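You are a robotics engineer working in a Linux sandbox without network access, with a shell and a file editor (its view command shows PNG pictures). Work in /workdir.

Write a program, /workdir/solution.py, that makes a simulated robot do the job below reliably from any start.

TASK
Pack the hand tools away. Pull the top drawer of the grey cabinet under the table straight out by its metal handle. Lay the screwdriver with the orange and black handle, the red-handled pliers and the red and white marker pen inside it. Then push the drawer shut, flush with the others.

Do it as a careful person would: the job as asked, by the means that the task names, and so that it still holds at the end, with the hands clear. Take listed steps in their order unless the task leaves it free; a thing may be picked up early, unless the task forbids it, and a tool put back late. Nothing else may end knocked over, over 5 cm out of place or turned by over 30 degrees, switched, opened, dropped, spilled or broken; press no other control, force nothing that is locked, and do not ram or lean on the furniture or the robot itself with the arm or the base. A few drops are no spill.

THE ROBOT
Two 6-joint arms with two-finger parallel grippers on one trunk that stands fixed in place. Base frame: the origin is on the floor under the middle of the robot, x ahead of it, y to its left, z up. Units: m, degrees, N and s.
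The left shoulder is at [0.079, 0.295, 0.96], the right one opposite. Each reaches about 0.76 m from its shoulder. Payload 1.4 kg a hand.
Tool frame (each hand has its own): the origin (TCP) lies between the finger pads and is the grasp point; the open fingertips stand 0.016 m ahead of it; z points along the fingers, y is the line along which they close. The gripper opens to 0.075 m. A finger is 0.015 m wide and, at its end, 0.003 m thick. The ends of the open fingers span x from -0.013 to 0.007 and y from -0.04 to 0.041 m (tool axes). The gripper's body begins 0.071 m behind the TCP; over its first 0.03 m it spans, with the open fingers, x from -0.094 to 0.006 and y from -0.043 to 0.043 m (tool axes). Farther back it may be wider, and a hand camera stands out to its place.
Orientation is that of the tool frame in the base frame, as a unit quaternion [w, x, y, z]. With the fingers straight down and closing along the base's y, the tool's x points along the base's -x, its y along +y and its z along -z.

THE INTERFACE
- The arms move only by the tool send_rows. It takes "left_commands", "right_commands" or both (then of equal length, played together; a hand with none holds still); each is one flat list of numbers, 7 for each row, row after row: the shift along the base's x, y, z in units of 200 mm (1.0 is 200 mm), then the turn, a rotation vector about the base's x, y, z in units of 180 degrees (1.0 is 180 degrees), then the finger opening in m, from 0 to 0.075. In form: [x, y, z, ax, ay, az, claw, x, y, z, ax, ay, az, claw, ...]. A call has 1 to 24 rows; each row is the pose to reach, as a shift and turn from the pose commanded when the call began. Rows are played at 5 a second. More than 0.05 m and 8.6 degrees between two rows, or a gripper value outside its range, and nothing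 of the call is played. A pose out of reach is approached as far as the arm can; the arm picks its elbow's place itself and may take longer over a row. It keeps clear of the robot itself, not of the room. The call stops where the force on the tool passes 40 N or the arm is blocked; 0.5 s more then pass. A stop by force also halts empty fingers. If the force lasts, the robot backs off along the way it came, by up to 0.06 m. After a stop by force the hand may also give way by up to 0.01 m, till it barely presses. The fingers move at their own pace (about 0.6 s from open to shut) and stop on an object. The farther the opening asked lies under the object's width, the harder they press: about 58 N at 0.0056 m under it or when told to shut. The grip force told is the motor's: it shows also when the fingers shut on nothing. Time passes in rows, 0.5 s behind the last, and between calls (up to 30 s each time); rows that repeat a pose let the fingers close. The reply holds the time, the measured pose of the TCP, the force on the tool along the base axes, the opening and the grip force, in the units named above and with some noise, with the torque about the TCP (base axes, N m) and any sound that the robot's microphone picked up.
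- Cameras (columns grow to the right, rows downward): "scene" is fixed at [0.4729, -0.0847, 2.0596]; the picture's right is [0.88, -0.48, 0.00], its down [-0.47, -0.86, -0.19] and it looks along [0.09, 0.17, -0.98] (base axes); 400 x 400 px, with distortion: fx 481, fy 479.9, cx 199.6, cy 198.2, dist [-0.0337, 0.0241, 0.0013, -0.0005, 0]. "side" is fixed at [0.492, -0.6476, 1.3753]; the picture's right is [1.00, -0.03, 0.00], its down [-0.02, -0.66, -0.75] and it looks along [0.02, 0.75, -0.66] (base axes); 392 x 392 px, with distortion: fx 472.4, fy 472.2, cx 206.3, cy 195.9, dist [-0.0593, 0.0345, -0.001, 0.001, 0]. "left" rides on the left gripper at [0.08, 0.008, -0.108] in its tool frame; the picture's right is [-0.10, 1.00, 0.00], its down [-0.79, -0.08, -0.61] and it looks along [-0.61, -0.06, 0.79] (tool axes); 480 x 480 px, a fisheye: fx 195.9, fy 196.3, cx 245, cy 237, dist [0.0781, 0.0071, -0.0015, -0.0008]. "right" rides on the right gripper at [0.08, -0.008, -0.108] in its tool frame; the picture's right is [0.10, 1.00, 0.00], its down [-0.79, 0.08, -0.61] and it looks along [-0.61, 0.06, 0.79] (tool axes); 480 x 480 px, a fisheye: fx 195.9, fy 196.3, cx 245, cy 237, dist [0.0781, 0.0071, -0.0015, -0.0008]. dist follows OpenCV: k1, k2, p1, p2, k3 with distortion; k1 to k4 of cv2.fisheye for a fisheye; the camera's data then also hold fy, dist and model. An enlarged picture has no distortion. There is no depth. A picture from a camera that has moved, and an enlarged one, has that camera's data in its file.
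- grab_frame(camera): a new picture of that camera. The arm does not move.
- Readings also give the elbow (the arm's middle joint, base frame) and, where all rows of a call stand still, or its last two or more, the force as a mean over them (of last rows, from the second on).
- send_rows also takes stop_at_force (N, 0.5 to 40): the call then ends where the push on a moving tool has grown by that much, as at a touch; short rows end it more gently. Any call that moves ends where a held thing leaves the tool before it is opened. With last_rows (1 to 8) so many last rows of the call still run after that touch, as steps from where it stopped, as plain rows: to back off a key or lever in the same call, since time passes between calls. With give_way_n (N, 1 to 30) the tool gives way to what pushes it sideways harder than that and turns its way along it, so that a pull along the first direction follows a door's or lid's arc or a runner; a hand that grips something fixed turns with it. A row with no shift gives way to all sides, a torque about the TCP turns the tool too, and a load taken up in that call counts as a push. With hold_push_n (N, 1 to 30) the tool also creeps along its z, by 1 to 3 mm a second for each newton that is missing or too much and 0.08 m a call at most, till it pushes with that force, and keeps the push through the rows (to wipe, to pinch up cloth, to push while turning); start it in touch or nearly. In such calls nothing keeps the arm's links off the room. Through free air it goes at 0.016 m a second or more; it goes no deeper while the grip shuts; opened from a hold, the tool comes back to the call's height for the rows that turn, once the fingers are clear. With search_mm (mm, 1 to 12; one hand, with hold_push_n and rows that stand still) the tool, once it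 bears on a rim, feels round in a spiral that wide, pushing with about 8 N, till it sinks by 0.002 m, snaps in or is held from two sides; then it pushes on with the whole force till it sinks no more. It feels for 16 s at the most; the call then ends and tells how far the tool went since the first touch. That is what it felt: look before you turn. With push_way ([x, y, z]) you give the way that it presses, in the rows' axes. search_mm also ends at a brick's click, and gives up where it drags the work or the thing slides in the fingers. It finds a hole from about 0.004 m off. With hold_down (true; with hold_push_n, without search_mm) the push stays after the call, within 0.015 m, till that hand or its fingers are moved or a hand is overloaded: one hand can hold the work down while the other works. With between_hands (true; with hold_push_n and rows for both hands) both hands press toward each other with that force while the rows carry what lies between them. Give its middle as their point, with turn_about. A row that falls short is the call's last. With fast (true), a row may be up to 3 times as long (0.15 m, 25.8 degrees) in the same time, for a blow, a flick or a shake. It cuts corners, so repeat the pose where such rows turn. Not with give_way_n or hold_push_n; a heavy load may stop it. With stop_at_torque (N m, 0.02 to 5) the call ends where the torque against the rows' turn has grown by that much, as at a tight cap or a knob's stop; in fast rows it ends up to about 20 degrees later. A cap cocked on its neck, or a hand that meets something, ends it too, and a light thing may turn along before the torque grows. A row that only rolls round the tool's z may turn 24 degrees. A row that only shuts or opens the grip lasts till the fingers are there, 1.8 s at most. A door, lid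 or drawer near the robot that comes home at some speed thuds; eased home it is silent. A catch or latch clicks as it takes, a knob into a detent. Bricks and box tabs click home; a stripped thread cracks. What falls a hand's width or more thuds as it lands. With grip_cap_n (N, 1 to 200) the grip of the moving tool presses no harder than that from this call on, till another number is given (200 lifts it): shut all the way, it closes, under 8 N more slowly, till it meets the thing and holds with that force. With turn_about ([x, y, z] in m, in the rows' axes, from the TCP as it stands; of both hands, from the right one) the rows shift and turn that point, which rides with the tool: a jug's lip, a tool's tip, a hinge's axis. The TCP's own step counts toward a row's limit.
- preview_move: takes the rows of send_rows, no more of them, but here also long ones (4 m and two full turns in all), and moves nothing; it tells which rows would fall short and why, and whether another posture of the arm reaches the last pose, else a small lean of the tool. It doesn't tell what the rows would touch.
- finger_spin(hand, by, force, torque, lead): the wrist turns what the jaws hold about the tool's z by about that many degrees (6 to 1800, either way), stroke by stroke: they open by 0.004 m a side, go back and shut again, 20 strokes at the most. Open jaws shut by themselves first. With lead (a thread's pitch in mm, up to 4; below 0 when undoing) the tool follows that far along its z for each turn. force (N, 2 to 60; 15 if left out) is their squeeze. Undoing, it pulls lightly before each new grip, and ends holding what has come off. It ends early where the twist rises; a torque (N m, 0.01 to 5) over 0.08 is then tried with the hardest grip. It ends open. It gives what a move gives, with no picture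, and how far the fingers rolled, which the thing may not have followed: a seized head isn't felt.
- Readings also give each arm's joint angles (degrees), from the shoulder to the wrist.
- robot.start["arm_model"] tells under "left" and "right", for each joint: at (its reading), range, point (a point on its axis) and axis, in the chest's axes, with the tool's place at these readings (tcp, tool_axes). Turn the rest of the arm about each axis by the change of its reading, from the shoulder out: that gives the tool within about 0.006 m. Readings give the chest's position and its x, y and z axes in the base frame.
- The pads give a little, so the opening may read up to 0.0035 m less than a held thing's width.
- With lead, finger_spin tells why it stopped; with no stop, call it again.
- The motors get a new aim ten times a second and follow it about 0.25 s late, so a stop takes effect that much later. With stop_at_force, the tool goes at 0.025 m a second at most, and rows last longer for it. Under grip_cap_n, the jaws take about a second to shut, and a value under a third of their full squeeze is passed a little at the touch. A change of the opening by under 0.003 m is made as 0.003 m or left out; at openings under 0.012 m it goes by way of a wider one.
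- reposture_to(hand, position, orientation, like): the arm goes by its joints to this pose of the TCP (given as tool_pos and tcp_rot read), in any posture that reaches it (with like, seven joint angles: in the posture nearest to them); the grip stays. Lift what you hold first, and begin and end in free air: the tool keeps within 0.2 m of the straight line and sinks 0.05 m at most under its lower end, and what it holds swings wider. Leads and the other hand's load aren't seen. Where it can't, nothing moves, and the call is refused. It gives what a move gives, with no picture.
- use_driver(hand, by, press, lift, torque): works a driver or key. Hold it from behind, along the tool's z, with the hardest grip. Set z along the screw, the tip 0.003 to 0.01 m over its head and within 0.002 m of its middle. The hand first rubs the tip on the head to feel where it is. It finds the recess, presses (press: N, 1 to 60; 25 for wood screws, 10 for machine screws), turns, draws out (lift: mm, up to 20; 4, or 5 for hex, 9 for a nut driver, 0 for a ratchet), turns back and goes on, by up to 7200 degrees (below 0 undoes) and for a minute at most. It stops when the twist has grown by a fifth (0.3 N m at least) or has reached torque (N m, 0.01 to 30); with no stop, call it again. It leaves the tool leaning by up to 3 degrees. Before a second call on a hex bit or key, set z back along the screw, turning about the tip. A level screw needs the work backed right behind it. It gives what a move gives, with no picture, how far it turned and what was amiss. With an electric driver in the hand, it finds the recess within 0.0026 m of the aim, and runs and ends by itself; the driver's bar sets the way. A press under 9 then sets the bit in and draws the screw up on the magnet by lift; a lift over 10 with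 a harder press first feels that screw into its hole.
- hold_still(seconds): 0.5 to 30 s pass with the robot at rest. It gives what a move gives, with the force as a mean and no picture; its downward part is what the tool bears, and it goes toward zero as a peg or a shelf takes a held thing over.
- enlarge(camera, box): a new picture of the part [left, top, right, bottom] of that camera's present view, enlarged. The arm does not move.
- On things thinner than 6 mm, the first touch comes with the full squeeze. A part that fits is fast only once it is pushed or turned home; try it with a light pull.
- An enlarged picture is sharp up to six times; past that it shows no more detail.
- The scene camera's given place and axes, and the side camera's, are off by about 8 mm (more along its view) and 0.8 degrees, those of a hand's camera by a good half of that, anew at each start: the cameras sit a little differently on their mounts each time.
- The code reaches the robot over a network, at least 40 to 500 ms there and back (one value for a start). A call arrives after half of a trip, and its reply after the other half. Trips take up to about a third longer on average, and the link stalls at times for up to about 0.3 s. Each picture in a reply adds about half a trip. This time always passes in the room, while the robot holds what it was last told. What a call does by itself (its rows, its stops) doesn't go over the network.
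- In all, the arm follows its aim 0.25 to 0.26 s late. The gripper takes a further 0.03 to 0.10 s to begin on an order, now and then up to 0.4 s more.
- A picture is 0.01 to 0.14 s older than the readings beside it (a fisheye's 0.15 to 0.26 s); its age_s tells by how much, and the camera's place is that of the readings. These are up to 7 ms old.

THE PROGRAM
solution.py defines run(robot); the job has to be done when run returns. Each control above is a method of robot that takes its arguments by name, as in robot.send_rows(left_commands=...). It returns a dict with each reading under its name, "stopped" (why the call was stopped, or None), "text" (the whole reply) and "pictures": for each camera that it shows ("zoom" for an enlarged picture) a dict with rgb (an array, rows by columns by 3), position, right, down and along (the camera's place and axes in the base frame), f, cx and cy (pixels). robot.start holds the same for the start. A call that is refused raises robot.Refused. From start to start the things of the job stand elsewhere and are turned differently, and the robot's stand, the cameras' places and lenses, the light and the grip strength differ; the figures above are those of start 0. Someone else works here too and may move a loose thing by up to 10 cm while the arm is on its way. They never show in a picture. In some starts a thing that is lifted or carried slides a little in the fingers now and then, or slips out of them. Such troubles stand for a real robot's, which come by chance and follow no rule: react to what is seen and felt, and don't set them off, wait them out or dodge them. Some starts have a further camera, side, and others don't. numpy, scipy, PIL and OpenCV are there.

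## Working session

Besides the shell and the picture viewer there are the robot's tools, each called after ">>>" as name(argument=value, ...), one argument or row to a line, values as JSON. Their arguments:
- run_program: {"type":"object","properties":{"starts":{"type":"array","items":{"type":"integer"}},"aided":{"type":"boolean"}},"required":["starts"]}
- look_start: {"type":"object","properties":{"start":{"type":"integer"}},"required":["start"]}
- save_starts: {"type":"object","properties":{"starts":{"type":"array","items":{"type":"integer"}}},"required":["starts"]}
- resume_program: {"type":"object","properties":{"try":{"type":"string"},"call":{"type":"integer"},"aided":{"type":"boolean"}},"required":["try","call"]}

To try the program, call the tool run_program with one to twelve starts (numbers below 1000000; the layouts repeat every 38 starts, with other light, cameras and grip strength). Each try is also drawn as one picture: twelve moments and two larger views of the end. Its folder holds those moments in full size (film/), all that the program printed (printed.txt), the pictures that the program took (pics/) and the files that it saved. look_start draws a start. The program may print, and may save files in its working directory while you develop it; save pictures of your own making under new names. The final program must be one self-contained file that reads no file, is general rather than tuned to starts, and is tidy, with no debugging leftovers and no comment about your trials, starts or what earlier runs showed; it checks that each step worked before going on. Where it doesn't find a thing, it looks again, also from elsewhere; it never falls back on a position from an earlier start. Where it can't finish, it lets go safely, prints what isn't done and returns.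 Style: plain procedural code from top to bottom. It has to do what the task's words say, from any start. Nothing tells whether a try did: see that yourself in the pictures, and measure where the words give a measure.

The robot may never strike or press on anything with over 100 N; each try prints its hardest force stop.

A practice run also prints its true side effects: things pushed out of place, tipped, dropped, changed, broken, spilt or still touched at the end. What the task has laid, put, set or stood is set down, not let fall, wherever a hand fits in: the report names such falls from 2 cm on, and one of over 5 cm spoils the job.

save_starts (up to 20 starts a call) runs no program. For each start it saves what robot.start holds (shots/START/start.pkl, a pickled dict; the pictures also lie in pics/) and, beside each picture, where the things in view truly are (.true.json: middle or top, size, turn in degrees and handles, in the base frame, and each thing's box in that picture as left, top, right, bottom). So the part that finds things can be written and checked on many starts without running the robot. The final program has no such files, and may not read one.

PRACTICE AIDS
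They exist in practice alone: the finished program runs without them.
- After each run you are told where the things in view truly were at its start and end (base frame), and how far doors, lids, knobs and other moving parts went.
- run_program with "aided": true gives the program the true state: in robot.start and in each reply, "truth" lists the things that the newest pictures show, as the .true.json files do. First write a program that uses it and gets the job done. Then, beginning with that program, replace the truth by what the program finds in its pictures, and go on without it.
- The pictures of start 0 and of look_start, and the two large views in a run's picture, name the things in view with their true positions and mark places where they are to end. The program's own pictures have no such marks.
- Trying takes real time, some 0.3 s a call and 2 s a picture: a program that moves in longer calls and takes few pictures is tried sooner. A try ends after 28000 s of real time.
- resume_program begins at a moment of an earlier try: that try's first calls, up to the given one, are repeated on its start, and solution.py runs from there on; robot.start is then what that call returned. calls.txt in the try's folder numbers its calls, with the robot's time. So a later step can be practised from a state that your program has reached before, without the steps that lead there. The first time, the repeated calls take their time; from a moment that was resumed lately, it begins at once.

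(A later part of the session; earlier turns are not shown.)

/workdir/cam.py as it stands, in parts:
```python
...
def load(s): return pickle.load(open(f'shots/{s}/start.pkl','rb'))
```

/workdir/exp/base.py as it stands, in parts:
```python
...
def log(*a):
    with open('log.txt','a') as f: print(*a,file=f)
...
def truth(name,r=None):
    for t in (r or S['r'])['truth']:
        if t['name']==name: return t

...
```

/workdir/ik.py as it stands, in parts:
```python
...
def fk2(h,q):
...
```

```bash
cd /workdir; tail -33 runs/007_start0/log.txt | grep -v " 5[0-4] .. 9\| 4[6-9] .. 9" | cut -c1-140; cat > t7.py <<'E'
from ik import *; import pickle,re,collections
np.set_printoptions(precision=0,suppress=True,linewidth=200)
res=pickle.load(open('runs/007_start0/res.pkl','rb'))
def boxd(P,lo,hi):
    d=np.maximum(lo-P,P-hi);return np.linalg.norm(np.maximum(d,0),axis=-1)+np.minimum(d.max(-1),0)
why=collections.Counter();rows=[]
for h,Q,t in res:
    m=re.search(r'\(row (\d+): ([^;]*)',t)
    why[m.group(2) if m else t]+=1
    k=int(m.group(1))-1 if m else 24
    if m and 'body' in m.group(2):
        p,R,J=fk2(h,(Q[k]+Q[k-1])/2)
        seg=lambda a,b:np.linspace(a,b,12)
        G=[seg(J['S']*.6+J['E']*.4,J['E']),seg(J['K'],J['J']),seg(J['E'],J['E']+(J['J']-J['K'])*.3),seg(J['J'],J['W']),seg(J['W'],p+R@[-.044,0,-.08]),(p+R@[.08,0,-.11])[None],np.array([p+R@[x,y,-.06] for x in (.006,-.094) for y in (-.05,.05)]),(p+R@[0,0,.016])[None]]
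        d=np.array([boxd(g,np.array([-.075,-.42,.843]),np.array([.17,.42,.893])).min() for g in G])*1000
        rows.append((np.argmin(d-[30,30,30,35,30,15,0,0]),d,h,Q[k],min(np.hypot(g[:,0],g[:,1]).min() for g in G[3:])))
print(why)
for i,d,h,q,c in sorted(rows,key=lambda r:(r[0],r[1][r[0]]))[::2]: print(i,d[i].round(),d,h,q,round(c,3))
E
python3 t7.py
```

```text
l 79.6 pos [0.6479 0.3001 0.8187] err [ 2.  -2.2  2.4] [-0.1 -0.1  0.1] F [ 7.1 -6.2  0.7] gap 0.0749 0.1 q [ 0 53 71 16 90  0]  
l 81.4 pos [0.6545 0.2992 0.7856] err [-2.   3.1  9.3] [0.5 0.7 0. ] F [ 0.6 -0.9  2.7] gap 0.0749 0.1 q [ 0 57 72 10 90  0]  
l 83.2 pos [0.6455 0.2996 0.8042] err [  4.1  -3.5 -12.1] [-0.9 -0.8  0.1] F [ 0.1  1.  -3.4] gap 0.0749 0.0 q [ 0 55 71 16 90  0]  
l 89.4 pos [0.6986 0.3009 0.834 ] err [-4.8  3.6 14.2] [1.2 1.4 0.3] F [ 1.4 -0.4  0.9] gap 0.0749 0.0 q [ 0 66 44 28 90  0]  
l 93.1 pos [0.6921 0.301  0.81  ] err [-0.3 -1.1 -9.8] [-0.7 -0.3  0.2] F [-3.8  4.  -2.1] gap 0.0749 0.0 q [ 0 68 44 29 90  0]  
l 94.3 pos [0.7023 0.3011 0.83  ] err [-3.6  2.1  9.9] [0.6 1.  0.2] F [ 12.4 -10.9   1.4] gap 0.0749 0.0 q [ 0 68 39 31 90  0]  
l 96.1 pos [0.7044 0.3015 0.8001] err [-5.4  3.3 20. ] [0.9 1.5 0.4] F [-0.1 -1.3  3.9] gap 0.0749 0.0 q [ 0 70 43 25 91  0]  
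l 98.0 pos [0.697  0.3012 0.8087] err [  0.1  -1.8 -11.4] [-0.7 -0.   0.4] F [ 0.2 -0.4 -2.5] gap 0.0749 0.2 q [ 0 70 41 30 91  0]  
l 104.1 pos [0.7083 0.3025 0.8334] err [-5.6  2.  13.2] [1.  1.5 0.4] F [-3.7  4.   1.6] gap 0.0749 0.0 q [ 0 71 34 33 90  0]  
l 106.0 pos [0.71   0.3022 0.8024] err [-6.5  3.4 22.2] [1.2 1.6 0.5] F [0.6 0.1 3.2] gap 0.0749 0.0 q [ 0 72 38 27 90  0]  
l 108.0 pos [0.7016 0.3015 0.8121] err [-0.1 -2.  -8.1] [-0.6 -0.1  0.3] F [ 4.4 -4.4 -1.7] gap 0.0749 0.0 q [ 0 72 35 33 90  0]  
l 114.3 pos [0.7081 0.3023 0.8247] err [-2.7 -0.6  4.5] [0.2 0.7 0.4] F [ 9.3 -9.8 -0.2] gap 0.0749 0.0 q [ 0 73 31 35 90  0]  
l 116.1 pos [0.7144 0.3005 0.8043] err [-5.8  5.1 24.1] [1.4 1.8 0.2] F [0.3 0.  5.3] gap 0.0749 0.0 q [ 0 74 35 29 90  0]  
l 117.9 pos [0.7093 0.3017 0.8266] err [-3.1  0.7  6.4] [0.3 0.7 0.2] F [ 5.2 -5.7  0.2] gap 0.0749 0.2 q [ 0 74 29 37 90  0]  
l 124.2 pos [0.7104 0.3003 0.8263] err [-0.9  0.5  6.2] [0.3 0.7 0.1] F [ 8.3 -8.3  0.3] gap 0.0749 0.0 q [ 0 75 27 37 90  0]  
l 126.0 pos [0.7188 0.3012 0.8006] err [-7.5  5.8 20.5] [1.7 2.3 0.4] F [-5.7  4.7  3.5] gap 0.0749 0.0 q [ 0 76 31 30 91  0]  
l 128.0 pos [0.7095 0.3006 0.8182] err [-0.5 -0.3 -1.9] [-0.5  0.2  0.3] F [ 5.7 -5.2 -1.1] gap 0.0749 0.0 q [ 0 77 24 39 91  0]  
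Counter({'every row is in reach': 98, "the arm would meet the robot's body": 42})
0 -6.0 [ -6.  82.  46. 259. 320. 437. 375. 494.] left [-53. 118.  60. -44.   1.  22.] 0.262
0 2.0 [  2.  77.  43. 236. 305. 396. 398. 489.] left [-55. 113.  62.   7.   2.  96.] 0.196
0 5.0 [  5.  70.  39. 214. 282. 347. 344. 448.] left [-57. 110.  52.   9. -14.  19.] 0.219
0 6.0 [  6.  83.  38. 198. 270. 312. 360. 442.] right [ 52. 113. 113. -58. -14. -69.] 0.202
0 7.0 [  7.  70.  38. 212. 278. 364. 362. 461.] right [ 57. 110.  53. -11. -12.  19.] 0.237
0 8.0 [  8.  75.  41. 223. 295. 353. 401. 478.] right [ 56. 110.  74.  -9.  -8. -35.] 0.217
0 14.0 [ 14.  72.  40. 204. 264. 387. 288. 417.] left [-57. 108.  54. -26. -13.  91.] 0.288
0 22.0 [ 22.  63.  32. 187. 247. 321. 296. 394.] right [ 60. 104.  64. -31.   6.  39.] 0.211
0 43.0 [ 43.  82.  87. 111. 185. 261. 273. 370.] left [-22. 104. 140. -63. -13.  57.] 0.209
0 66.0 [ 66.  74. 108.  86. 159. 245. 242. 330.] left [-16.  92. 142. -76.  29.   2.] 0.32
1 43.0 [109.  43. 108.  48. 112. 204. 192. 296.] left [-53.  67. 132. -42.  -2.  42.] 0.193
1 62.0 [ 92.  62. 101.  70. 137. 169. 219. 300.] right [ 39.  77. 138. -35. -24. -18.] 0.27
1 64.0 [ 77.  64.  76.  89. 162. 252. 252. 345.] right [ 42.  86. 136. -45. -23.  49.] 0.208
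1 67.0 [ 80.  67. 105.  75. 148. 193. 251. 324.] right [ 28.  84. 142. -51. -10. -48.] 0.257
2 24.0 [ 48.  52.  24. 162. 234. 292. 302. 399.] right [ 60.  96. 100. -29.  23.  22.] 0.116
2 45.0 [ 61.  65.  45. 127. 200. 221. 272. 358.] left [-50.  93. 125. -52. -16. -87.] 0.106
3 38.0 [110.  38. 131.  38.  97. 189. 181. 271.] right [ 36.  66. 148. -38. -32.  46.] 0.232
3 41.0 [113.  39. 113.  41. 102. 215. 136. 259.] left [-57.  65. 130. -41. -29.  38.] 0.156
3 48.0 [110.  43. 109.  48. 106.  80. 125. 198.] right [ 53.  66. 132. -66.  17.  99.] 0.155
3 50.0 [105.  46. 112.  50. 115. 223. 194. 296.] right [ 44.  70. 140. -35.  18. -81.] 0.171
5 43.0 [154.  95. 214.  95. 118.  43. 111. 180.] left [-30.  34. 147. -31. -18. -46.] 0.214
```

```bash
cd /workdir; cat > t8.py <<'E'
from ik import *; import pickle,re,collections,itertools
np.set_printoptions(precision=0,suppress=True,linewidth=200)
res=pickle.load(open('runs/007_start0/res.pkl','rb'))
def boxd(P,lo,hi):
    d=np.maximum(lo-P,P-hi);return np.linalg.norm(np.maximum(d,0),axis=-1)+np.minimum(d.max(-1),0)
def parts(h,q):
    p,R,J=fk2(h,q);seg=lambda a,b:np.linspace(a,b,16);c=p+R@[.08,0,-.11]
    return [seg(J['S']*.6+J['E']*.4,J['E']),seg(J['E'],J['J']),seg(J['K'],J['J']),seg(J['J'],J['W']),seg(J['W'],p+R@[-.044,0,-.08]),seg(c,c),np.array([p+R@[x,y,-.07] for x in (.006,-.094) for y in (-.043,.043)]*4)]
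good=[];bad=[]
for h,Q,t in res:
    m=re.search(r'\(row (\d+): ([^;]*)',t);k=int(m.group(1))-1 if m else 24
    good+=[parts(h,q) for q in Q[:k]]
    if m: bad.append(parts(h,Q[k]))
good=np.array(good);bad=np.array(bad);out=[]
for x,zt,zb in itertools.product((.15,.16,.17,.18,.19),(.87,.88,.893),(.80,.82,.835,.85)):
    lo,hi=np.array([-.075,-.42,zb]),np.array([x,.42,zt])
    r=boxd(good,lo,hi).min(-1).min(0);e=(boxd(bad,lo,hi).min(-1)-r)
    out.append((np.maximum(e.min(1),0).sum(),x,zt,zb,r*1000,e.min(1).max()*1000,np.bincount(e.argmin(1),minlength=7)))
for o in sorted(out,key=lambda o:o[0])[:8]: print(o)
E
python3 t8.py
```

```text
(np.float64(0.18921480836294824), 0.15, 0.87, 0.8, array([18., 43., 50., 49., 61., 37., 46.]), np.float64(15.256196475491999), array([ 8, 14, 16,  0,  0,  4,  0]))
(np.float64(0.20193813719590492), 0.16, 0.87, 0.8, array([12., 33., 41., 39., 51., 27., 36.]), np.float64(16.147626614543448), array([ 6, 16, 17,  0,  0,  3,  0]))
(np.float64(0.20827884048995593), 0.15, 0.893, 0.8, array([ 3., 43., 46., 46., 61., 37., 46.]), np.float64(14.27462431308809), array([ 9, 16, 13,  0,  0,  4,  0]))
(np.float64(0.21707894807385797), 0.17, 0.87, 0.8, array([ 6., 23., 33., 30., 41., 17., 26.]), np.float64(17.628622935116738), array([ 6, 16, 17,  0,  0,  3,  0]))
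(np.float64(0.21795425267364266), 0.15, 0.88, 0.8, array([11., 43., 47., 47., 61., 37., 46.]), np.float64(14.277933926388847), array([ 8, 16, 14,  0,  0,  4,  0]))
(np.float64(0.2236839851292119), 0.16, 0.893, 0.8, array([-2., 33., 36., 36., 51., 27., 36.]), np.float64(13.901046859834038), array([ 9, 17, 12,  0,  0,  4,  0]))
(np.float64(0.22663172944488602), 0.18, 0.87, 0.8, array([ 1., 13., 25., 20., 31.,  7., 16.]), np.float64(27.610940961779512), array([ 6, 16, 17,  0,  0,  3,  0]))
(np.float64(0.2364661787898488), 0.16, 0.88, 0.8, array([ 5., 33., 37., 37., 51., 27., 36.]), np.float64(14.71157546564468), array([ 8, 17, 13,  0,  0,  4,  0]))
```

```bash
cd /workdir; mkdir -p src; cat > src/a_head.py <<'E'
"""Packs the screwdriver, the pliers and the marker pen into the cabinet's top drawer.

Lengths are in metres and angles in degrees. A tool's place is (x, y, yaw) of its middle. The
cabinet's frame has its origin on the floor under the shut top handle; its axes point out along
the runners, across the front, and up.
"""
from types import SimpleNamespace

import cv2
import numpy as np
from scipy import ndimage
from scipy.optimize import least_squares
from scipy.spatial.transform import Rotation

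UP = np.array([0.0, 0.0, 1.0])
SIDE = {"left": 1, "right": -1}

# Furniture.
TABLE_Z = 0.76
TABLE_LIP = 0.013        # the table's edge overhangs the shut handle by this
HANDLE_Z = 0.552
HANDLE_OUT = 0.042       # from a drawer's front to the middle of its bar
FRONT_THICK = 0.018
FRONT_HALF = 0.117
FRONT_TOP_Z = 0.598
DRAWER_PITCH = 0.096
DRAWER_HALF = 0.10
DRAWER_DEEP = 0.342
DRAWER_FLOOR_Z = 0.516
DRAWER_WALL_Z = 0.586

# Tools, drawn from above as strokes (x0, y0, x1, y1, half width, colour); x runs along the tool.
RED, ORANGE, WHITE = (165, 45, 45), (210, 115, 62), (205, 195, 185)
BLACK, STEEL = (58, 52, 48), (135, 127, 118)
WOOD, DRAWER_GREY = (160, 128, 88), (48, 45, 41)
STROKES = {
    "screwdriver": [(-0.100, 0, -0.080, 0, 0.015, ORANGE), (-0.080, 0, -0.045, 0, 0.016, BLACK),
                    (-0.045, 0, -0.021, 0, 0.014, BLACK), (-0.021, 0, 0.002, 0, 0.012, ORANGE),
                    (0.002, 0, 0.101, 0, 0.003, STEEL)],
    "pliers": [(-0.086, 0.020, -0.025, 0.020, 0.007, RED), (-0.026, 0.020, 0.017, 0.014, 0.007, RED),
               (-0.086, -0.020, -0.025, -0.020, 0.007, RED), (-0.026, -0.020, 0.017, -0.014, 0.007, RED),
               (0.025, 0, 0.066, 0, 0.012, STEEL), (0.066, 0, 0.086, 0, 0.009, STEEL)],
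    "marker": [(-0.0675, 0, -0.059, 0, 0.009, RED), (-0.059, 0, 0.018, 0, 0.009, WHITE),
               (0.018, 0, 0.0675, 0, 0.009, RED)],
}
HALF_HEIGHT = {"screwdriver": 0.016, "pliers": 0.008, "marker": 0.009}
E
cat > src/b_see.py <<'E'


# ---------------------------------------------------------------- seeing

def project(pic, points):
    """Pixels (column, row) of points in the base frame; far off the picture if out of view."""
    rays = np.asarray(points, float) - pic["position"]
    x, y, z = rays @ pic["right"], rays @ pic["down"], rays @ pic["along"]
    k = pic.get("dist", np.zeros(5))
    radius = np.hypot(x, y) + 1e-12
    angle = np.arctan2(radius, z)
    if pic.get("model") == "fisheye":
        seen = angle < 1.08
        scale = angle * np.polyval([k[3], k[2], k[1], k[0], 1], angle ** 2) / radius
        a, b = x * scale, y * scale
    else:
        seen = angle < 1.0
        x, y = x / np.maximum(z, 1e-3), y / np.maximum(z, 1e-3)
        r2 = x * x + y * y
        scale = np.polyval([k[4], k[1], k[0], 1], r2)
        a = x * scale + 2 * k[2] * x * y + k[3] * (r2 + 2 * x * x)
        b = y * scale + 2 * k[3] * x * y + k[2] * (r2 + 2 * y * y)
    pixels = np.stack([pic["f"] * a + pic["cx"], pic.get("fy", pic["f"]) * b + pic["cy"]], -1)
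    return np.where(seen[..., None], pixels, -1e4)


def sample(image, pixels):
    """Values of an image at a two-dimensional array of pixels; zero outside it."""
    return cv2.remap(image, np.float32(pixels), None, cv2.INTER_LINEAR)


def level_view(pic, middle, half, z, cell):
    """The picture redrawn on the level plane at height z: redness, yellowness and brightness."""
    steps = np.arange(-half, half, cell)
    x, y = np.meshgrid(middle[0] + steps, middle[1] + steps)
    pixels = project(pic, np.stack([x, y, np.full_like(x, z)], -1))
    rgb = cv2.GaussianBlur(np.float32(pic["rgb"]), (0, 0), 0.5)
    red, green, blue = np.moveaxis(np.log(sample(rgb, pixels) + 10), -1, 0)
    shown = pic.get("shown", np.ones(rgb.shape[:2]))
    return SimpleNamespace(colour=np.stack([red - green, green - blue, 0.3 * green], -1),
                           seen=np.float32(sample(np.float32(shown), pixels) > 0.99),
                           corner=np.asarray(middle[:2]) - half, cell=cell,
                           xy=np.stack([x, y], -1))


def climb(score, start, spread, count=300, rounds=6):
    """Maximises a vectorised score near start by ever narrower random sampling."""
    rng = np.random.default_rng(0)
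    best, mean, cov = start, start, np.diag(np.square(spread))
    for _ in range(rounds):
        trials = np.vstack([best, rng.multivariate_normal(mean, cov, count)])
        scores = score(trials)
        elite = trials[np.argsort(-scores)[:20 + count // 75]]
        best, mean, cov = elite[0], elite.mean(0), 1.3 * np.cov(elite.T)
    return best, scores.max()


def placed(points, places):
    """Points in a tool's own plane, moved to each of the places (x, y, yaw)."""
    places = np.atleast_2d(places)
    turn = np.exp(1j * np.radians(places[:, 2:3]))
    moved = (points[..., 0] + 1j * points[..., 1]) * turn + places[:, :1] + 1j * places[:, 1:2]
    return np.stack([moved.real, moved.imag], -1)


def tool_pattern(name, ground, cell, rim):
    """Points on a tool and on a rim of ground around it, with the colours expected there."""
    x, y = np.meshgrid(np.arange(-60, 61) * cell, np.arange(-30, 31) * cell)
    rgb = np.zeros(x.shape + (3,))
    for grow in (rim, 0.0):
        for x0, y0, x1, y1, half, colour in STROKES[name]:
            run = complex(x1 - x0, y1 - y0)
            local = (x - x0 + 1j * (y - y0)) * abs(run) / run
            inside = (abs(local.real - abs(run) / 2) < abs(run) / 2 + grow) & (abs(local.imag) < half + grow)
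            rgb[inside] = ground if grow else colour
    drawn = rgb[..., 0] > 0
    red, green, blue = np.log(rgb[drawn] + 10).T
    return np.stack([x[drawn], y[drawn]], -1), np.float32(np.stack([red - green, green - blue, 0.3 * green], -1))


def likeness(view, pattern, places):
    """Correlation of a pattern with the view, at each place (x, y, yaw, length scale, width scale)."""
    points, expected = pattern
    pixels = (placed(points * places[:, None, 3:5], places) - view.corner) / view.cell
    seen = sample(view.seen, pixels) > 0.99
    weight = np.float32(seen / (seen.sum(1, keepdims=True) + 1e-6))[:, None]
    found = sample(view.colour, pixels)
    found, wanted = found - weight @ found, expected - weight @ expected
    both, own, ideal = [(weight @ product).sum((1, 2)) for product in (found * wanted, found ** 2, wanted ** 2)]
    share = seen.mean(1) * ideal / expected.var(0).sum()
    return both / np.sqrt((own + 0.003) * ideal + 1e-9) * np.minimum(1, 0.5 + 0.7 * share)


def find_tool(pic, name, surface_z, near, within):
    """Best place for a tool lying on a surface, within a distance of near, and its likeness."""
    view = level_view(pic, near, within + 0.12, surface_z + 1.2 * HALF_HEIGHT[name], 0.002)
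    ground = WOOD if surface_z > FRONT_TOP_Z else DRAWER_GREY
    coarse, fine = tool_pattern(name, ground, 0.0066, 0.012), tool_pattern(name, ground, 0.002, 0.01)
    redness = cv2.GaussianBlur(view.colour[..., 0], (0, 0), 1.2)
    redness = (ndimage.white_tophat(redness, 21) * view.seen)[::2, ::2].ravel()
    seeds = view.xy[::2, ::2].reshape(-1, 2)[np.argsort(-redness)[:1200]]
    anchor = fine[0][np.argmax(fine[1][:, 0] - np.linalg.norm(fine[0] - ANCHOR[name], axis=1))]
    places, scores = [], []
    for yaw in range(0, 360, 6):
        middles = seeds - placed(anchor, [0, 0, yaw])[0]
        places.append(np.c_[middles, np.tile([yaw, 1, 1], (len(seeds), 1))])
        scores.append(likeness(view, coarse, places[-1]) * (np.linalg.norm(middles - near[:2], axis=1) < within))
    places, scores = np.vstack(places), np.hstack(scores)

    def fit(trials):
        return likeness(view, fine, trials) - ((trials[:, 3:] - 1) ** 2).sum(1)

    results = []
    for _ in range(3):
        start = places[scores.argmax()]
        results.append(climb(fit, start, [0.004, 0.004, 3, 0.04, 0.04], count=120))
        alike = np.cos(np.radians(places[:, 2] - start[2])) > 0.8
        scores[alike & (np.linalg.norm(places[:, :2] - start[:2], axis=1) < 0.025)] = -1
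    place, score = max(results, key=lambda result: result[1])
    return place[:3], score


def find_table_edge(pic):
    """The table's edge that faces the robot: its direction from the base, and its distance."""
    view = level_view(pic, (0.45, 0.1), 0.6, TABLE_Z, 0.003)
    wood = np.float32(view.colour[..., 0] + view.colour[..., 1] > 0.12) * view.seen
    light = view.colour[..., 2] / 0.3 - 2 * view.colour[..., 0]
    away, along = np.meshgrid(np.arange(0.22, 0.6, 0.003), np.arange(-0.6, 0.6, 0.006))
    best = (0.0, None, None)
    for heading in np.arange(-80, 80, 0.5):
        pixels = (placed(np.stack([away, along], -1), [0, 0, heading]) - view.corner) / view.cell
        level, wooden = sample(light, pixels), sample(wood, pixels)
        steps = np.clip(level[:, 2:] - level[:, :-2], -0.2, 0.2) * wooden[:, 2:] * wooden[:, :-2]
        length = steps.sum(0) * 0.006 / 0.2
        if length.max() > best[0]:
            best = (length.max(), heading, away[0, length.argmax() + 1])
    return best
E
cat >> src/a_head.py <<'E'
ANCHOR = {"screwdriver": (-0.01, 0), "pliers": (-0.03, 0.02), "marker": (0.04, 0)}    # a red or orange spot
E
cat src/a_head.py src/b_see.py > sol_dev.py; cat > t9.py <<'E'
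from sol_dev import *; from cam import load; from summ import truth; import time,sys
N={'screwdriver':'cross screwdriver','pliers':'pliers','marker':'marker pen'}
for s in range(int(sys.argv[1]),40,2):
    d=load(s);T=truth(s);pic=d['pictures']['scene'];t=time.time();line=f'{s:2d}'
    for n in N:
        p,sc=find_tool(pic,n,TABLE_Z,np.array([0.5,0.25]),0.5);c=T[N[n]]
        line+=f" | {n[:3]} {sc:.2f} {np.linalg.norm(p[:2]-c['centre'][:2])*1000:4.0f} {(p[2]-c['yaw']+180)%360-180:4.0f}"
    e=find_table_edge(pic);H=np.array(T['top drawer']['handles'][0]);a=np.radians(e[1])
    print(line,f'| edge {e[0]:.2f} {e[1]} {(H[0]*np.cos(a)+H[1]*np.sin(a)-e[2])*1000:.0f}  t={time.time()-t:.1f}')
E
export OMP_NUM_THREADS=1; (python3 t9.py 0 & python3 t9.py 1; wait) | sort -n
```

```text
 0 | scr 0.67   13    2 | pli 0.82   25    0 | mar 0.85   19   -1 | edge 0.66 45.0 -3  t=3.5
 1 | scr 0.61    6    0 | pli 0.79   12   -0 | mar 0.86    6    0 | edge 0.62 45.5 4  t=3.4
 2 | scr 0.41  272 -159 | pli 0.83   11   -1 | mar 0.84   10   -2 | edge 0.70 44.0 10  t=3.2
 3 | scr 0.70    3    1 | pli 0.87   14    1 | mar 0.74   95 -179 | edge 0.52 45.0 6  t=3.3
 4 | scr 0.67    8    2 | pli 0.83   21    0 | mar 0.78    6    1 | edge 0.51 45.5 8  t=3.1
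 5 | scr 0.47  272  -16 | pli 0.85   18   -1 | mar 0.86   11   -2 | edge 0.63 44.0 10  t=3.0
 6 | scr 0.52    7    3 | pli 0.57   12   -0 | mar 0.85    3    0 | edge 0.61 45.0 13  t=3.1
 7 | scr 0.67  102  180 | pli 0.86    4    1 | mar 0.83    8   -0 | edge 0.57 44.5 15  t=3.1
 8 | scr 0.72  107  178 | pli 0.86    8   -1 | mar 0.84    9   -1 | edge 0.48 44.5 -2  t=3.2
 9 | scr 0.73    4   -1 | pli 0.84   18   -0 | mar 0.85    9   -0 | edge 0.60 45.0 12  t=3.1
10 | scr 0.71   12    0 | pli 0.85   23    1 | mar 0.88   10   -0 | edge 0.41 45.0 1  t=3.2
11 | scr 0.69   18   -1 | pli 0.44   63 -179 | mar 0.85   17   -1 | edge 0.44 44.5 18  t=3.1
12 | scr 0.66   10   -2 | pli 0.82    3   -1 | mar 0.81    9   -2 | edge 0.67 44.5 3  t=3.0
13 | scr 0.45  261  -33 | pli 0.87    9    0 | mar 0.84   18    1 | edge 0.65 45.0 22  t=3.1
14 | scr 0.67   16   -1 | pli 0.82   18   -0 | mar 0.82   11    0 | edge 0.76 44.5 -1  t=3.1
15 | scr 0.66    5   -2 | pli 0.85   15    0 | mar 0.85    8   -1 | edge 0.51 45.0 13  t=3.2
16 | scr 0.70   99 -179 | pli 0.83   11    1 | mar 0.83   10   -0 | edge 0.50 45.0 3  t=3.3
17 | scr 0.73   13    1 | pli 0.83   29    3 | mar 0.86   24    1 | edge 0.52 46.0 -7  t=3.2
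18 | scr 0.56  607 -156 | pli 0.84   13    1 | mar 0.82   12    1 | edge 0.54 45.0 13  t=3.3
19 | scr 0.74   18    0 | pli 0.83   27    0 | mar 0.84   15    1 | edge 0.70 45.0 21  t=3.3
20 | scr 0.69   18   -0 | pli 0.84   25    0 | mar 0.87   19   -0 | edge 0.81 44.5 13  t=3.5
21 | scr 0.43   22   -5 | pli 0.80   30   -1 | mar 0.84   18   -1 | edge 0.71 44.5 25  t=3.5
22 | scr 0.42   18  -16 | pli 0.80   29   -1 | mar 0.85   15   -1 | edge 0.45 44.0 11  t=3.4
23 | scr 0.65    9    0 | pli 0.80   14    2 | mar 0.88   13    0 | edge 0.58 45.0 9  t=3.3
24 | scr 0.52  361  -50 | pli 0.86   26    0 | mar 0.83   18   -1 | edge 0.48 44.5 7  t=3.3
25 | scr 0.44  116  158 | pli 0.81   31   -1 | mar 0.84   22   -0 | edge 0.62 45.0 25  t=3.1
26 | scr 0.69    6   -1 | pli 0.84    2   -0 | mar 0.88    9   -1 | edge 0.62 44.5 16  t=2.9
27 | scr 0.68   10    0 | pli 0.82   15   -1 | mar 0.87    5    0 | edge 0.73 45.0 9  t=3.0
28 | scr 0.62   19   -0 | pli 0.84   25    0 | mar 0.77   69 -180 | edge 0.57 45.5 8  t=3.0
29 | scr 0.71  131  178 | pli 0.86   30    1 | mar 0.70  350 -134 | edge 0.58 45.0 -12  t=3.0
30 | scr 0.64  144 -177 | pli 0.85   53    1 | mar 0.87   38   -1 | edge 0.73 45.0 -24  t=3.2
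31 | scr 0.69   11   -0 | pli 0.78   21    0 | mar 0.83   13   -0 | edge 0.70 45.0 13  t=3.3
32 | scr 0.56  109  176 | pli 0.78   14    0 | mar 0.81   14   -1 | edge 0.62 44.0 -2  t=3.0
33 | scr 0.60   99  167 | pli 0.80    4   -1 | mar 0.80   13   -1 | edge 0.74 44.5 18  t=2.9
34 | scr 0.44  329  115 | pli 0.84   25   -1 | mar 0.84   22    0 | edge 0.58 45.5 -8  t=3.2
35 | scr 0.71   99  179 | pli 0.80   12   -0 | mar 0.82    7   -0 | edge 0.63 44.5 15  t=3.2
36 | scr 0.71   19    0 | pli 0.85   20    1 | mar 0.85   24   -0 | edge 0.57 45.5 -8  t=3.3
37 | scr 0.41  133  176 | pli 0.80   22   -1 | mar 0.80   28   -1 | edge 0.57 45.0 -7  t=3.1
38 | scr 0.72   11    1 | pli 0.82    3    2 | mar 0.85    2    0 | edge 0.72 46.0 13  t=3.0
39 | scr 0.55  122  179 | pli 0.79   24   -1 | mar 0.87   19   -1 | edge 0.63 44.5 22  t=3.0
```

```bash
cd /workdir; ls; ls src exp runs; cat src/a_head.py src/b_see.py
```

```text
__pycache__
cam.py
exp
grid.py
ik.py
kin.py
mont.py
pics
pk.py
runs
shots
sol_dev.py
solution.py
src
start0
summ.py
t1.py
t2.py
t3.py
t4.py
t5.py
t6.py
t7.py
t8.py
t9.py
v
exp:
base.py
e1.py
e2.py
e3.py
e4.py
e5.py

runs:
003_start0
004_start0
004_start1
004_start19
004_start6
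005_start37
005_start8
006_start8
007_start0

src:
a_head.py
b_see.py
"""Packs the screwdriver, the pliers and the marker pen into the cabinet's top drawer.

Lengths are in metres and angles in degrees. A tool's place is (x, y, yaw) of its middle. The
cabinet's frame has its origin on the floor under the shut top handle; its axes point out along
the runners, across the front, and up.
"""
from types import SimpleNamespace

import cv2
import numpy as np
from scipy import ndimage
from scipy.optimize import least_squares
from scipy.spatial.transform import Rotation

UP = np.array([0.0, 0.0, 1.0])
SIDE = {"left": 1, "right": -1}

# Furniture.
TABLE_Z = 0.76
TABLE_LIP = 0.013        # the table's edge overhangs the shut handle by this
HANDLE_Z = 0.552
HANDLE_OUT = 0.042       # from a drawer's front to the middle of its bar
FRONT_THICK = 0.018
FRONT_HALF = 0.117
FRONT_TOP_Z = 0.598
DRAWER_PITCH = 0.096
DRAWER_HALF = 0.10
DRAWER_DEEP = 0.342
DRAWER_FLOOR_Z = 0.516
DRAWER_WALL_Z = 0.586

# Tools, drawn from above as strokes (x0, y0, x1, y1, half width, colour); x runs along the tool.
RED, ORANGE, WHITE = (165, 45, 45), (210, 115, 62), (205, 195, 185)
BLACK, STEEL = (58, 52, 48), (135, 127, 118)
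WOOD, DRAWER_GREY = (160, 128, 88), (48, 45, 41)
STROKES = {
    "screwdriver": [(-0.100, 0, -0.080, 0, 0.015, ORANGE), (-0.080, 0, -0.045, 0, 0.016, BLACK),
                    (-0.045, 0, -0.021, 0, 0.014, BLACK), (-0.021, 0, 0.002, 0, 0.012, ORANGE),
                    (0.002, 0, 0.101, 0, 0.003, STEEL)],
    "pliers": [(-0.086, 0.020, -0.025, 0.020, 0.007, RED), (-0.026, 0.020, 0.017, 0.014, 0.007, RED),
               (-0.086, -0.020, -0.025, -0.020, 0.007, RED), (-0.026, -0.020, 0.017, -0.014, 0.007, RED),
               (0.025, 0, 0.066, 0, 0.012, STEEL), (0.066, 0, 0.086, 0, 0.009, STEEL)],
    "marker": [(-0.0675, 0, -0.059, 0, 0.009, RED), (-0.059, 0, 0.018, 0, 0.009, WHITE),
               (0.018, 0, 0.0675, 0, 0.009, RED)],
}
HALF_HEIGHT = {"screwdriver": 0.016, "pliers": 0.008, "marker": 0.009}
ANCHOR = {"screwdriver": (-0.01, 0), "pliers": (-0.03, 0.02), "marker": (0.04, 0)}    # a red or orange spot


# ---------------------------------------------------------------- seeing

def project(pic, points):
    """Pixels (column, row) of points in the base frame; far off the picture if out of view."""
    rays = np.asarray(points, float) - pic["position"]
    x, y, z = rays @ pic["right"], rays @ pic["down"], rays @ pic["along"]
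    k = pic.get("dist", np.zeros(5))
    radius = np.hypot(x, y) + 1e-12
    angle = np.arctan2(radius, z)
    if pic.get("model") == "fisheye":
        seen = angle < 1.08
        scale = angle * np.polyval([k[3], k[2], k[1], k[0], 1], angle ** 2) / radius
        a, b = x * scale, y * scale
    else:
        seen = angle < 1.0
        x, y = x / np.maximum(z, 1e-3), y / np.maximum(z, 1e-3)
        r2 = x * x + y * y
        scale = np.polyval([k[4], k[1], k[0], 1], r2)
        a = x * scale + 2 * k[2] * x * y + k[3] * (r2 + 2 * x * x)
        b = y * scale + 2 * k[3] * x * y + k[2] * (r2 + 2 * y * y)
    pixels = np.stack([pic["f"] * a + pic["cx"], pic.get("fy", pic["f"]) * b + pic["cy"]], -1)
    return np.where(seen[..., None], pixels, -1e4)


def sample(image, pixels):
    """Values of an image at a two-dimensional array of pixels; zero outside it."""
    return cv2.remap(image, np.float32(pixels), None, cv2.INTER_LINEAR)


def level_view(pic, middle, half, z, cell):
    """The picture redrawn on the level plane at height z: redness, yellowness and brightness."""
    steps = np.arange(-half, half, cell)
    x, y = np.meshgrid(middle[0] + steps, middle[1] + steps)
    pixels = project(pic, np.stack([x, y, np.full_like(x, z)], -1))
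    rgb = cv2.GaussianBlur(np.float32(pic["rgb"]), (0, 0), 0.5)
    red, green, blue = np.moveaxis(np.log(sample(rgb, pixels) + 10), -1, 0)
    shown = pic.get("shown", np.ones(rgb.shape[:2]))
    return SimpleNamespace(colour=np.stack([red - green, green - blue, 0.3 * green], -1),
                           seen=np.float32(sample(np.float32(shown), pixels) > 0.99),
                           corner=np.asarray(middle[:2]) - half, cell=cell,
                           xy=np.stack([x, y], -1))


def climb(score, start, spread, count=300, rounds=6):
    """Maximises a vectorised score near start by ever narrower random sampling."""
    rng = np.random.default_rng(0)
    best, mean, cov = start, start, np.diag(np.square(spread))
    for _ in range(rounds):
        trials = np.vstack([best, rng.multivariate_normal(mean, cov, count)])
        scores = score(trials)
        elite = trials[np.argsort(-scores)[:20 + count // 75]]
        best, mean, cov = elite[0], elite.mean(0), 1.3 * np.cov(elite.T)
    return best, scores.max()


def placed(points, places):
    """Points in a tool's own plane, moved to each of the places (x, y, yaw)."""
    places = np.atleast_2d(places)
    turn = np.exp(1j * np.radians(places[:, 2:3]))
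    moved = (points[..., 0] + 1j * points[..., 1]) * turn + places[:, :1] + 1j * places[:, 1:2]
    return np.stack([moved.real, moved.imag], -1)


def tool_pattern(name, ground, cell, rim):
    """Points on a tool and on a rim of ground around it, with the colours expected there."""
    x, y = np.meshgrid(np.arange(-60, 61) * cell, np.arange(-30, 31) * cell)
    rgb = np.zeros(x.shape + (3,))
    for grow in (rim, 0.0):
        for x0, y0, x1, y1, half, colour in STROKES[name]:
            run = complex(x1 - x0, y1 - y0)
            local = (x - x0 + 1j * (y - y0)) * abs(run) / run
            inside = (abs(local.real - abs(run) / 2) < abs(run) / 2 + grow) & (abs(local.imag) < half + grow)
            rgb[inside] = ground if grow else colour
    drawn = rgb[..., 0] > 0
    red, green, blue = np.log(rgb[drawn] + 10).T
    return np.stack([x[drawn], y[drawn]], -1), np.float32(np.stack([red - green, green - blue, 0.3 * green], -1))


def likeness(view, pattern, places):
    """Correlation of a pattern with the view, at each place (x, y, yaw, length scale, width scale)."""
    points, expected = pattern
    pixels = (placed(points * places[:, None, 3:5], places) - view.corner) / view.cell
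    seen = sample(view.seen, pixels) > 0.99
    weight = np.float32(seen / (seen.sum(1, keepdims=True) + 1e-6))[:, None]
    found = sample(view.colour, pixels)
    found, wanted = found - weight @ found, expected - weight @ expected
    both, own, ideal = [(weight @ product).sum((1, 2)) for product in (found * wanted, found ** 2, wanted ** 2)]
    share = seen.mean(1) * ideal / expected.var(0).sum()
    return both / np.sqrt((own + 0.003) * ideal + 1e-9) * np.minimum(1, 0.5 + 0.7 * share)


def find_tool(pic, name, surface_z, near, within):
    """Best place for a tool lying on a surface, within a distance of near, and its likeness."""
    view = level_view(pic, near, within + 0.12, surface_z + 1.2 * HALF_HEIGHT[name], 0.002)
    ground = WOOD if surface_z > FRONT_TOP_Z else DRAWER_GREY
    coarse, fine = tool_pattern(name, ground, 0.0066, 0.012), tool_pattern(name, ground, 0.002, 0.01)
    redness = cv2.GaussianBlur(view.colour[..., 0], (0, 0), 1.2)
    redness = (ndimage.white_tophat(redness, 21) * view.seen)[::2, ::2].ravel()
    seeds = view.xy[::2, ::2].reshape(-1, 2)[np.argsort(-redness)[:1200]]
    anchor = fine[0][np.argmax(fine[1][:, 0] - np.linalg.norm(fine[0] - ANCHOR[name], axis=1))]
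    places, scores = [], []
    for yaw in range(0, 360, 6):
        middles = seeds - placed(anchor, [0, 0, yaw])[0]
        places.append(np.c_[middles, np.tile([yaw, 1, 1], (len(seeds), 1))])
        scores.append(likeness(view, coarse, places[-1]) * (np.linalg.norm(middles - near[:2], axis=1) < within))
    places, scores = np.vstack(places), np.hstack(scores)

    def fit(trials):
        return likeness(view, fine, trials) - ((trials[:, 3:] - 1) ** 2).sum(1)

    results = []
    for _ in range(3):
        start = places[scores.argmax()]
        results.append(climb(fit, start, [0.004, 0.004, 3, 0.04, 0.04], count=120))
        alike = np.cos(np.radians(places[:, 2] - start[2])) > 0.8
        scores[alike & (np.linalg.norm(places[:, :2] - start[:2], axis=1) < 0.025)] = -1
    place, score = max(results, key=lambda result: result[1])
    return place[:3], score


def find_table_edge(pic):
    """The table's edge that faces the robot: its direction from the base, and its distance."""
    view = level_view(pic, (0.45, 0.1), 0.6, TABLE_Z, 0.003)
    wood = np.float32(view.colour[..., 0] + view.colour[..., 1] > 0.12) * view.seen
    light = view.colour[..., 2] / 0.3 - 2 * view.colour[..., 0]
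    away, along = np.meshgrid(np.arange(0.22, 0.6, 0.003), np.arange(-0.6, 0.6, 0.006))
    best = (0.0, None, None)
    for heading in np.arange(-80, 80, 0.5):
        pixels = (placed(np.stack([away, along], -1), [0, 0, heading]) - view.corner) / view.cell
        level, wooden = sample(light, pixels), sample(wood, pixels)
        steps = np.clip(level[:, 2:] - level[:, :-2], -0.2, 0.2) * wooden[:, 2:] * wooden[:, :-2]
        length = steps.sum(0) * 0.006 / 0.2
        if length.max() > best[0]:
            best = (length.max(), heading, away[0, length.argmax() + 1])
    return best
```

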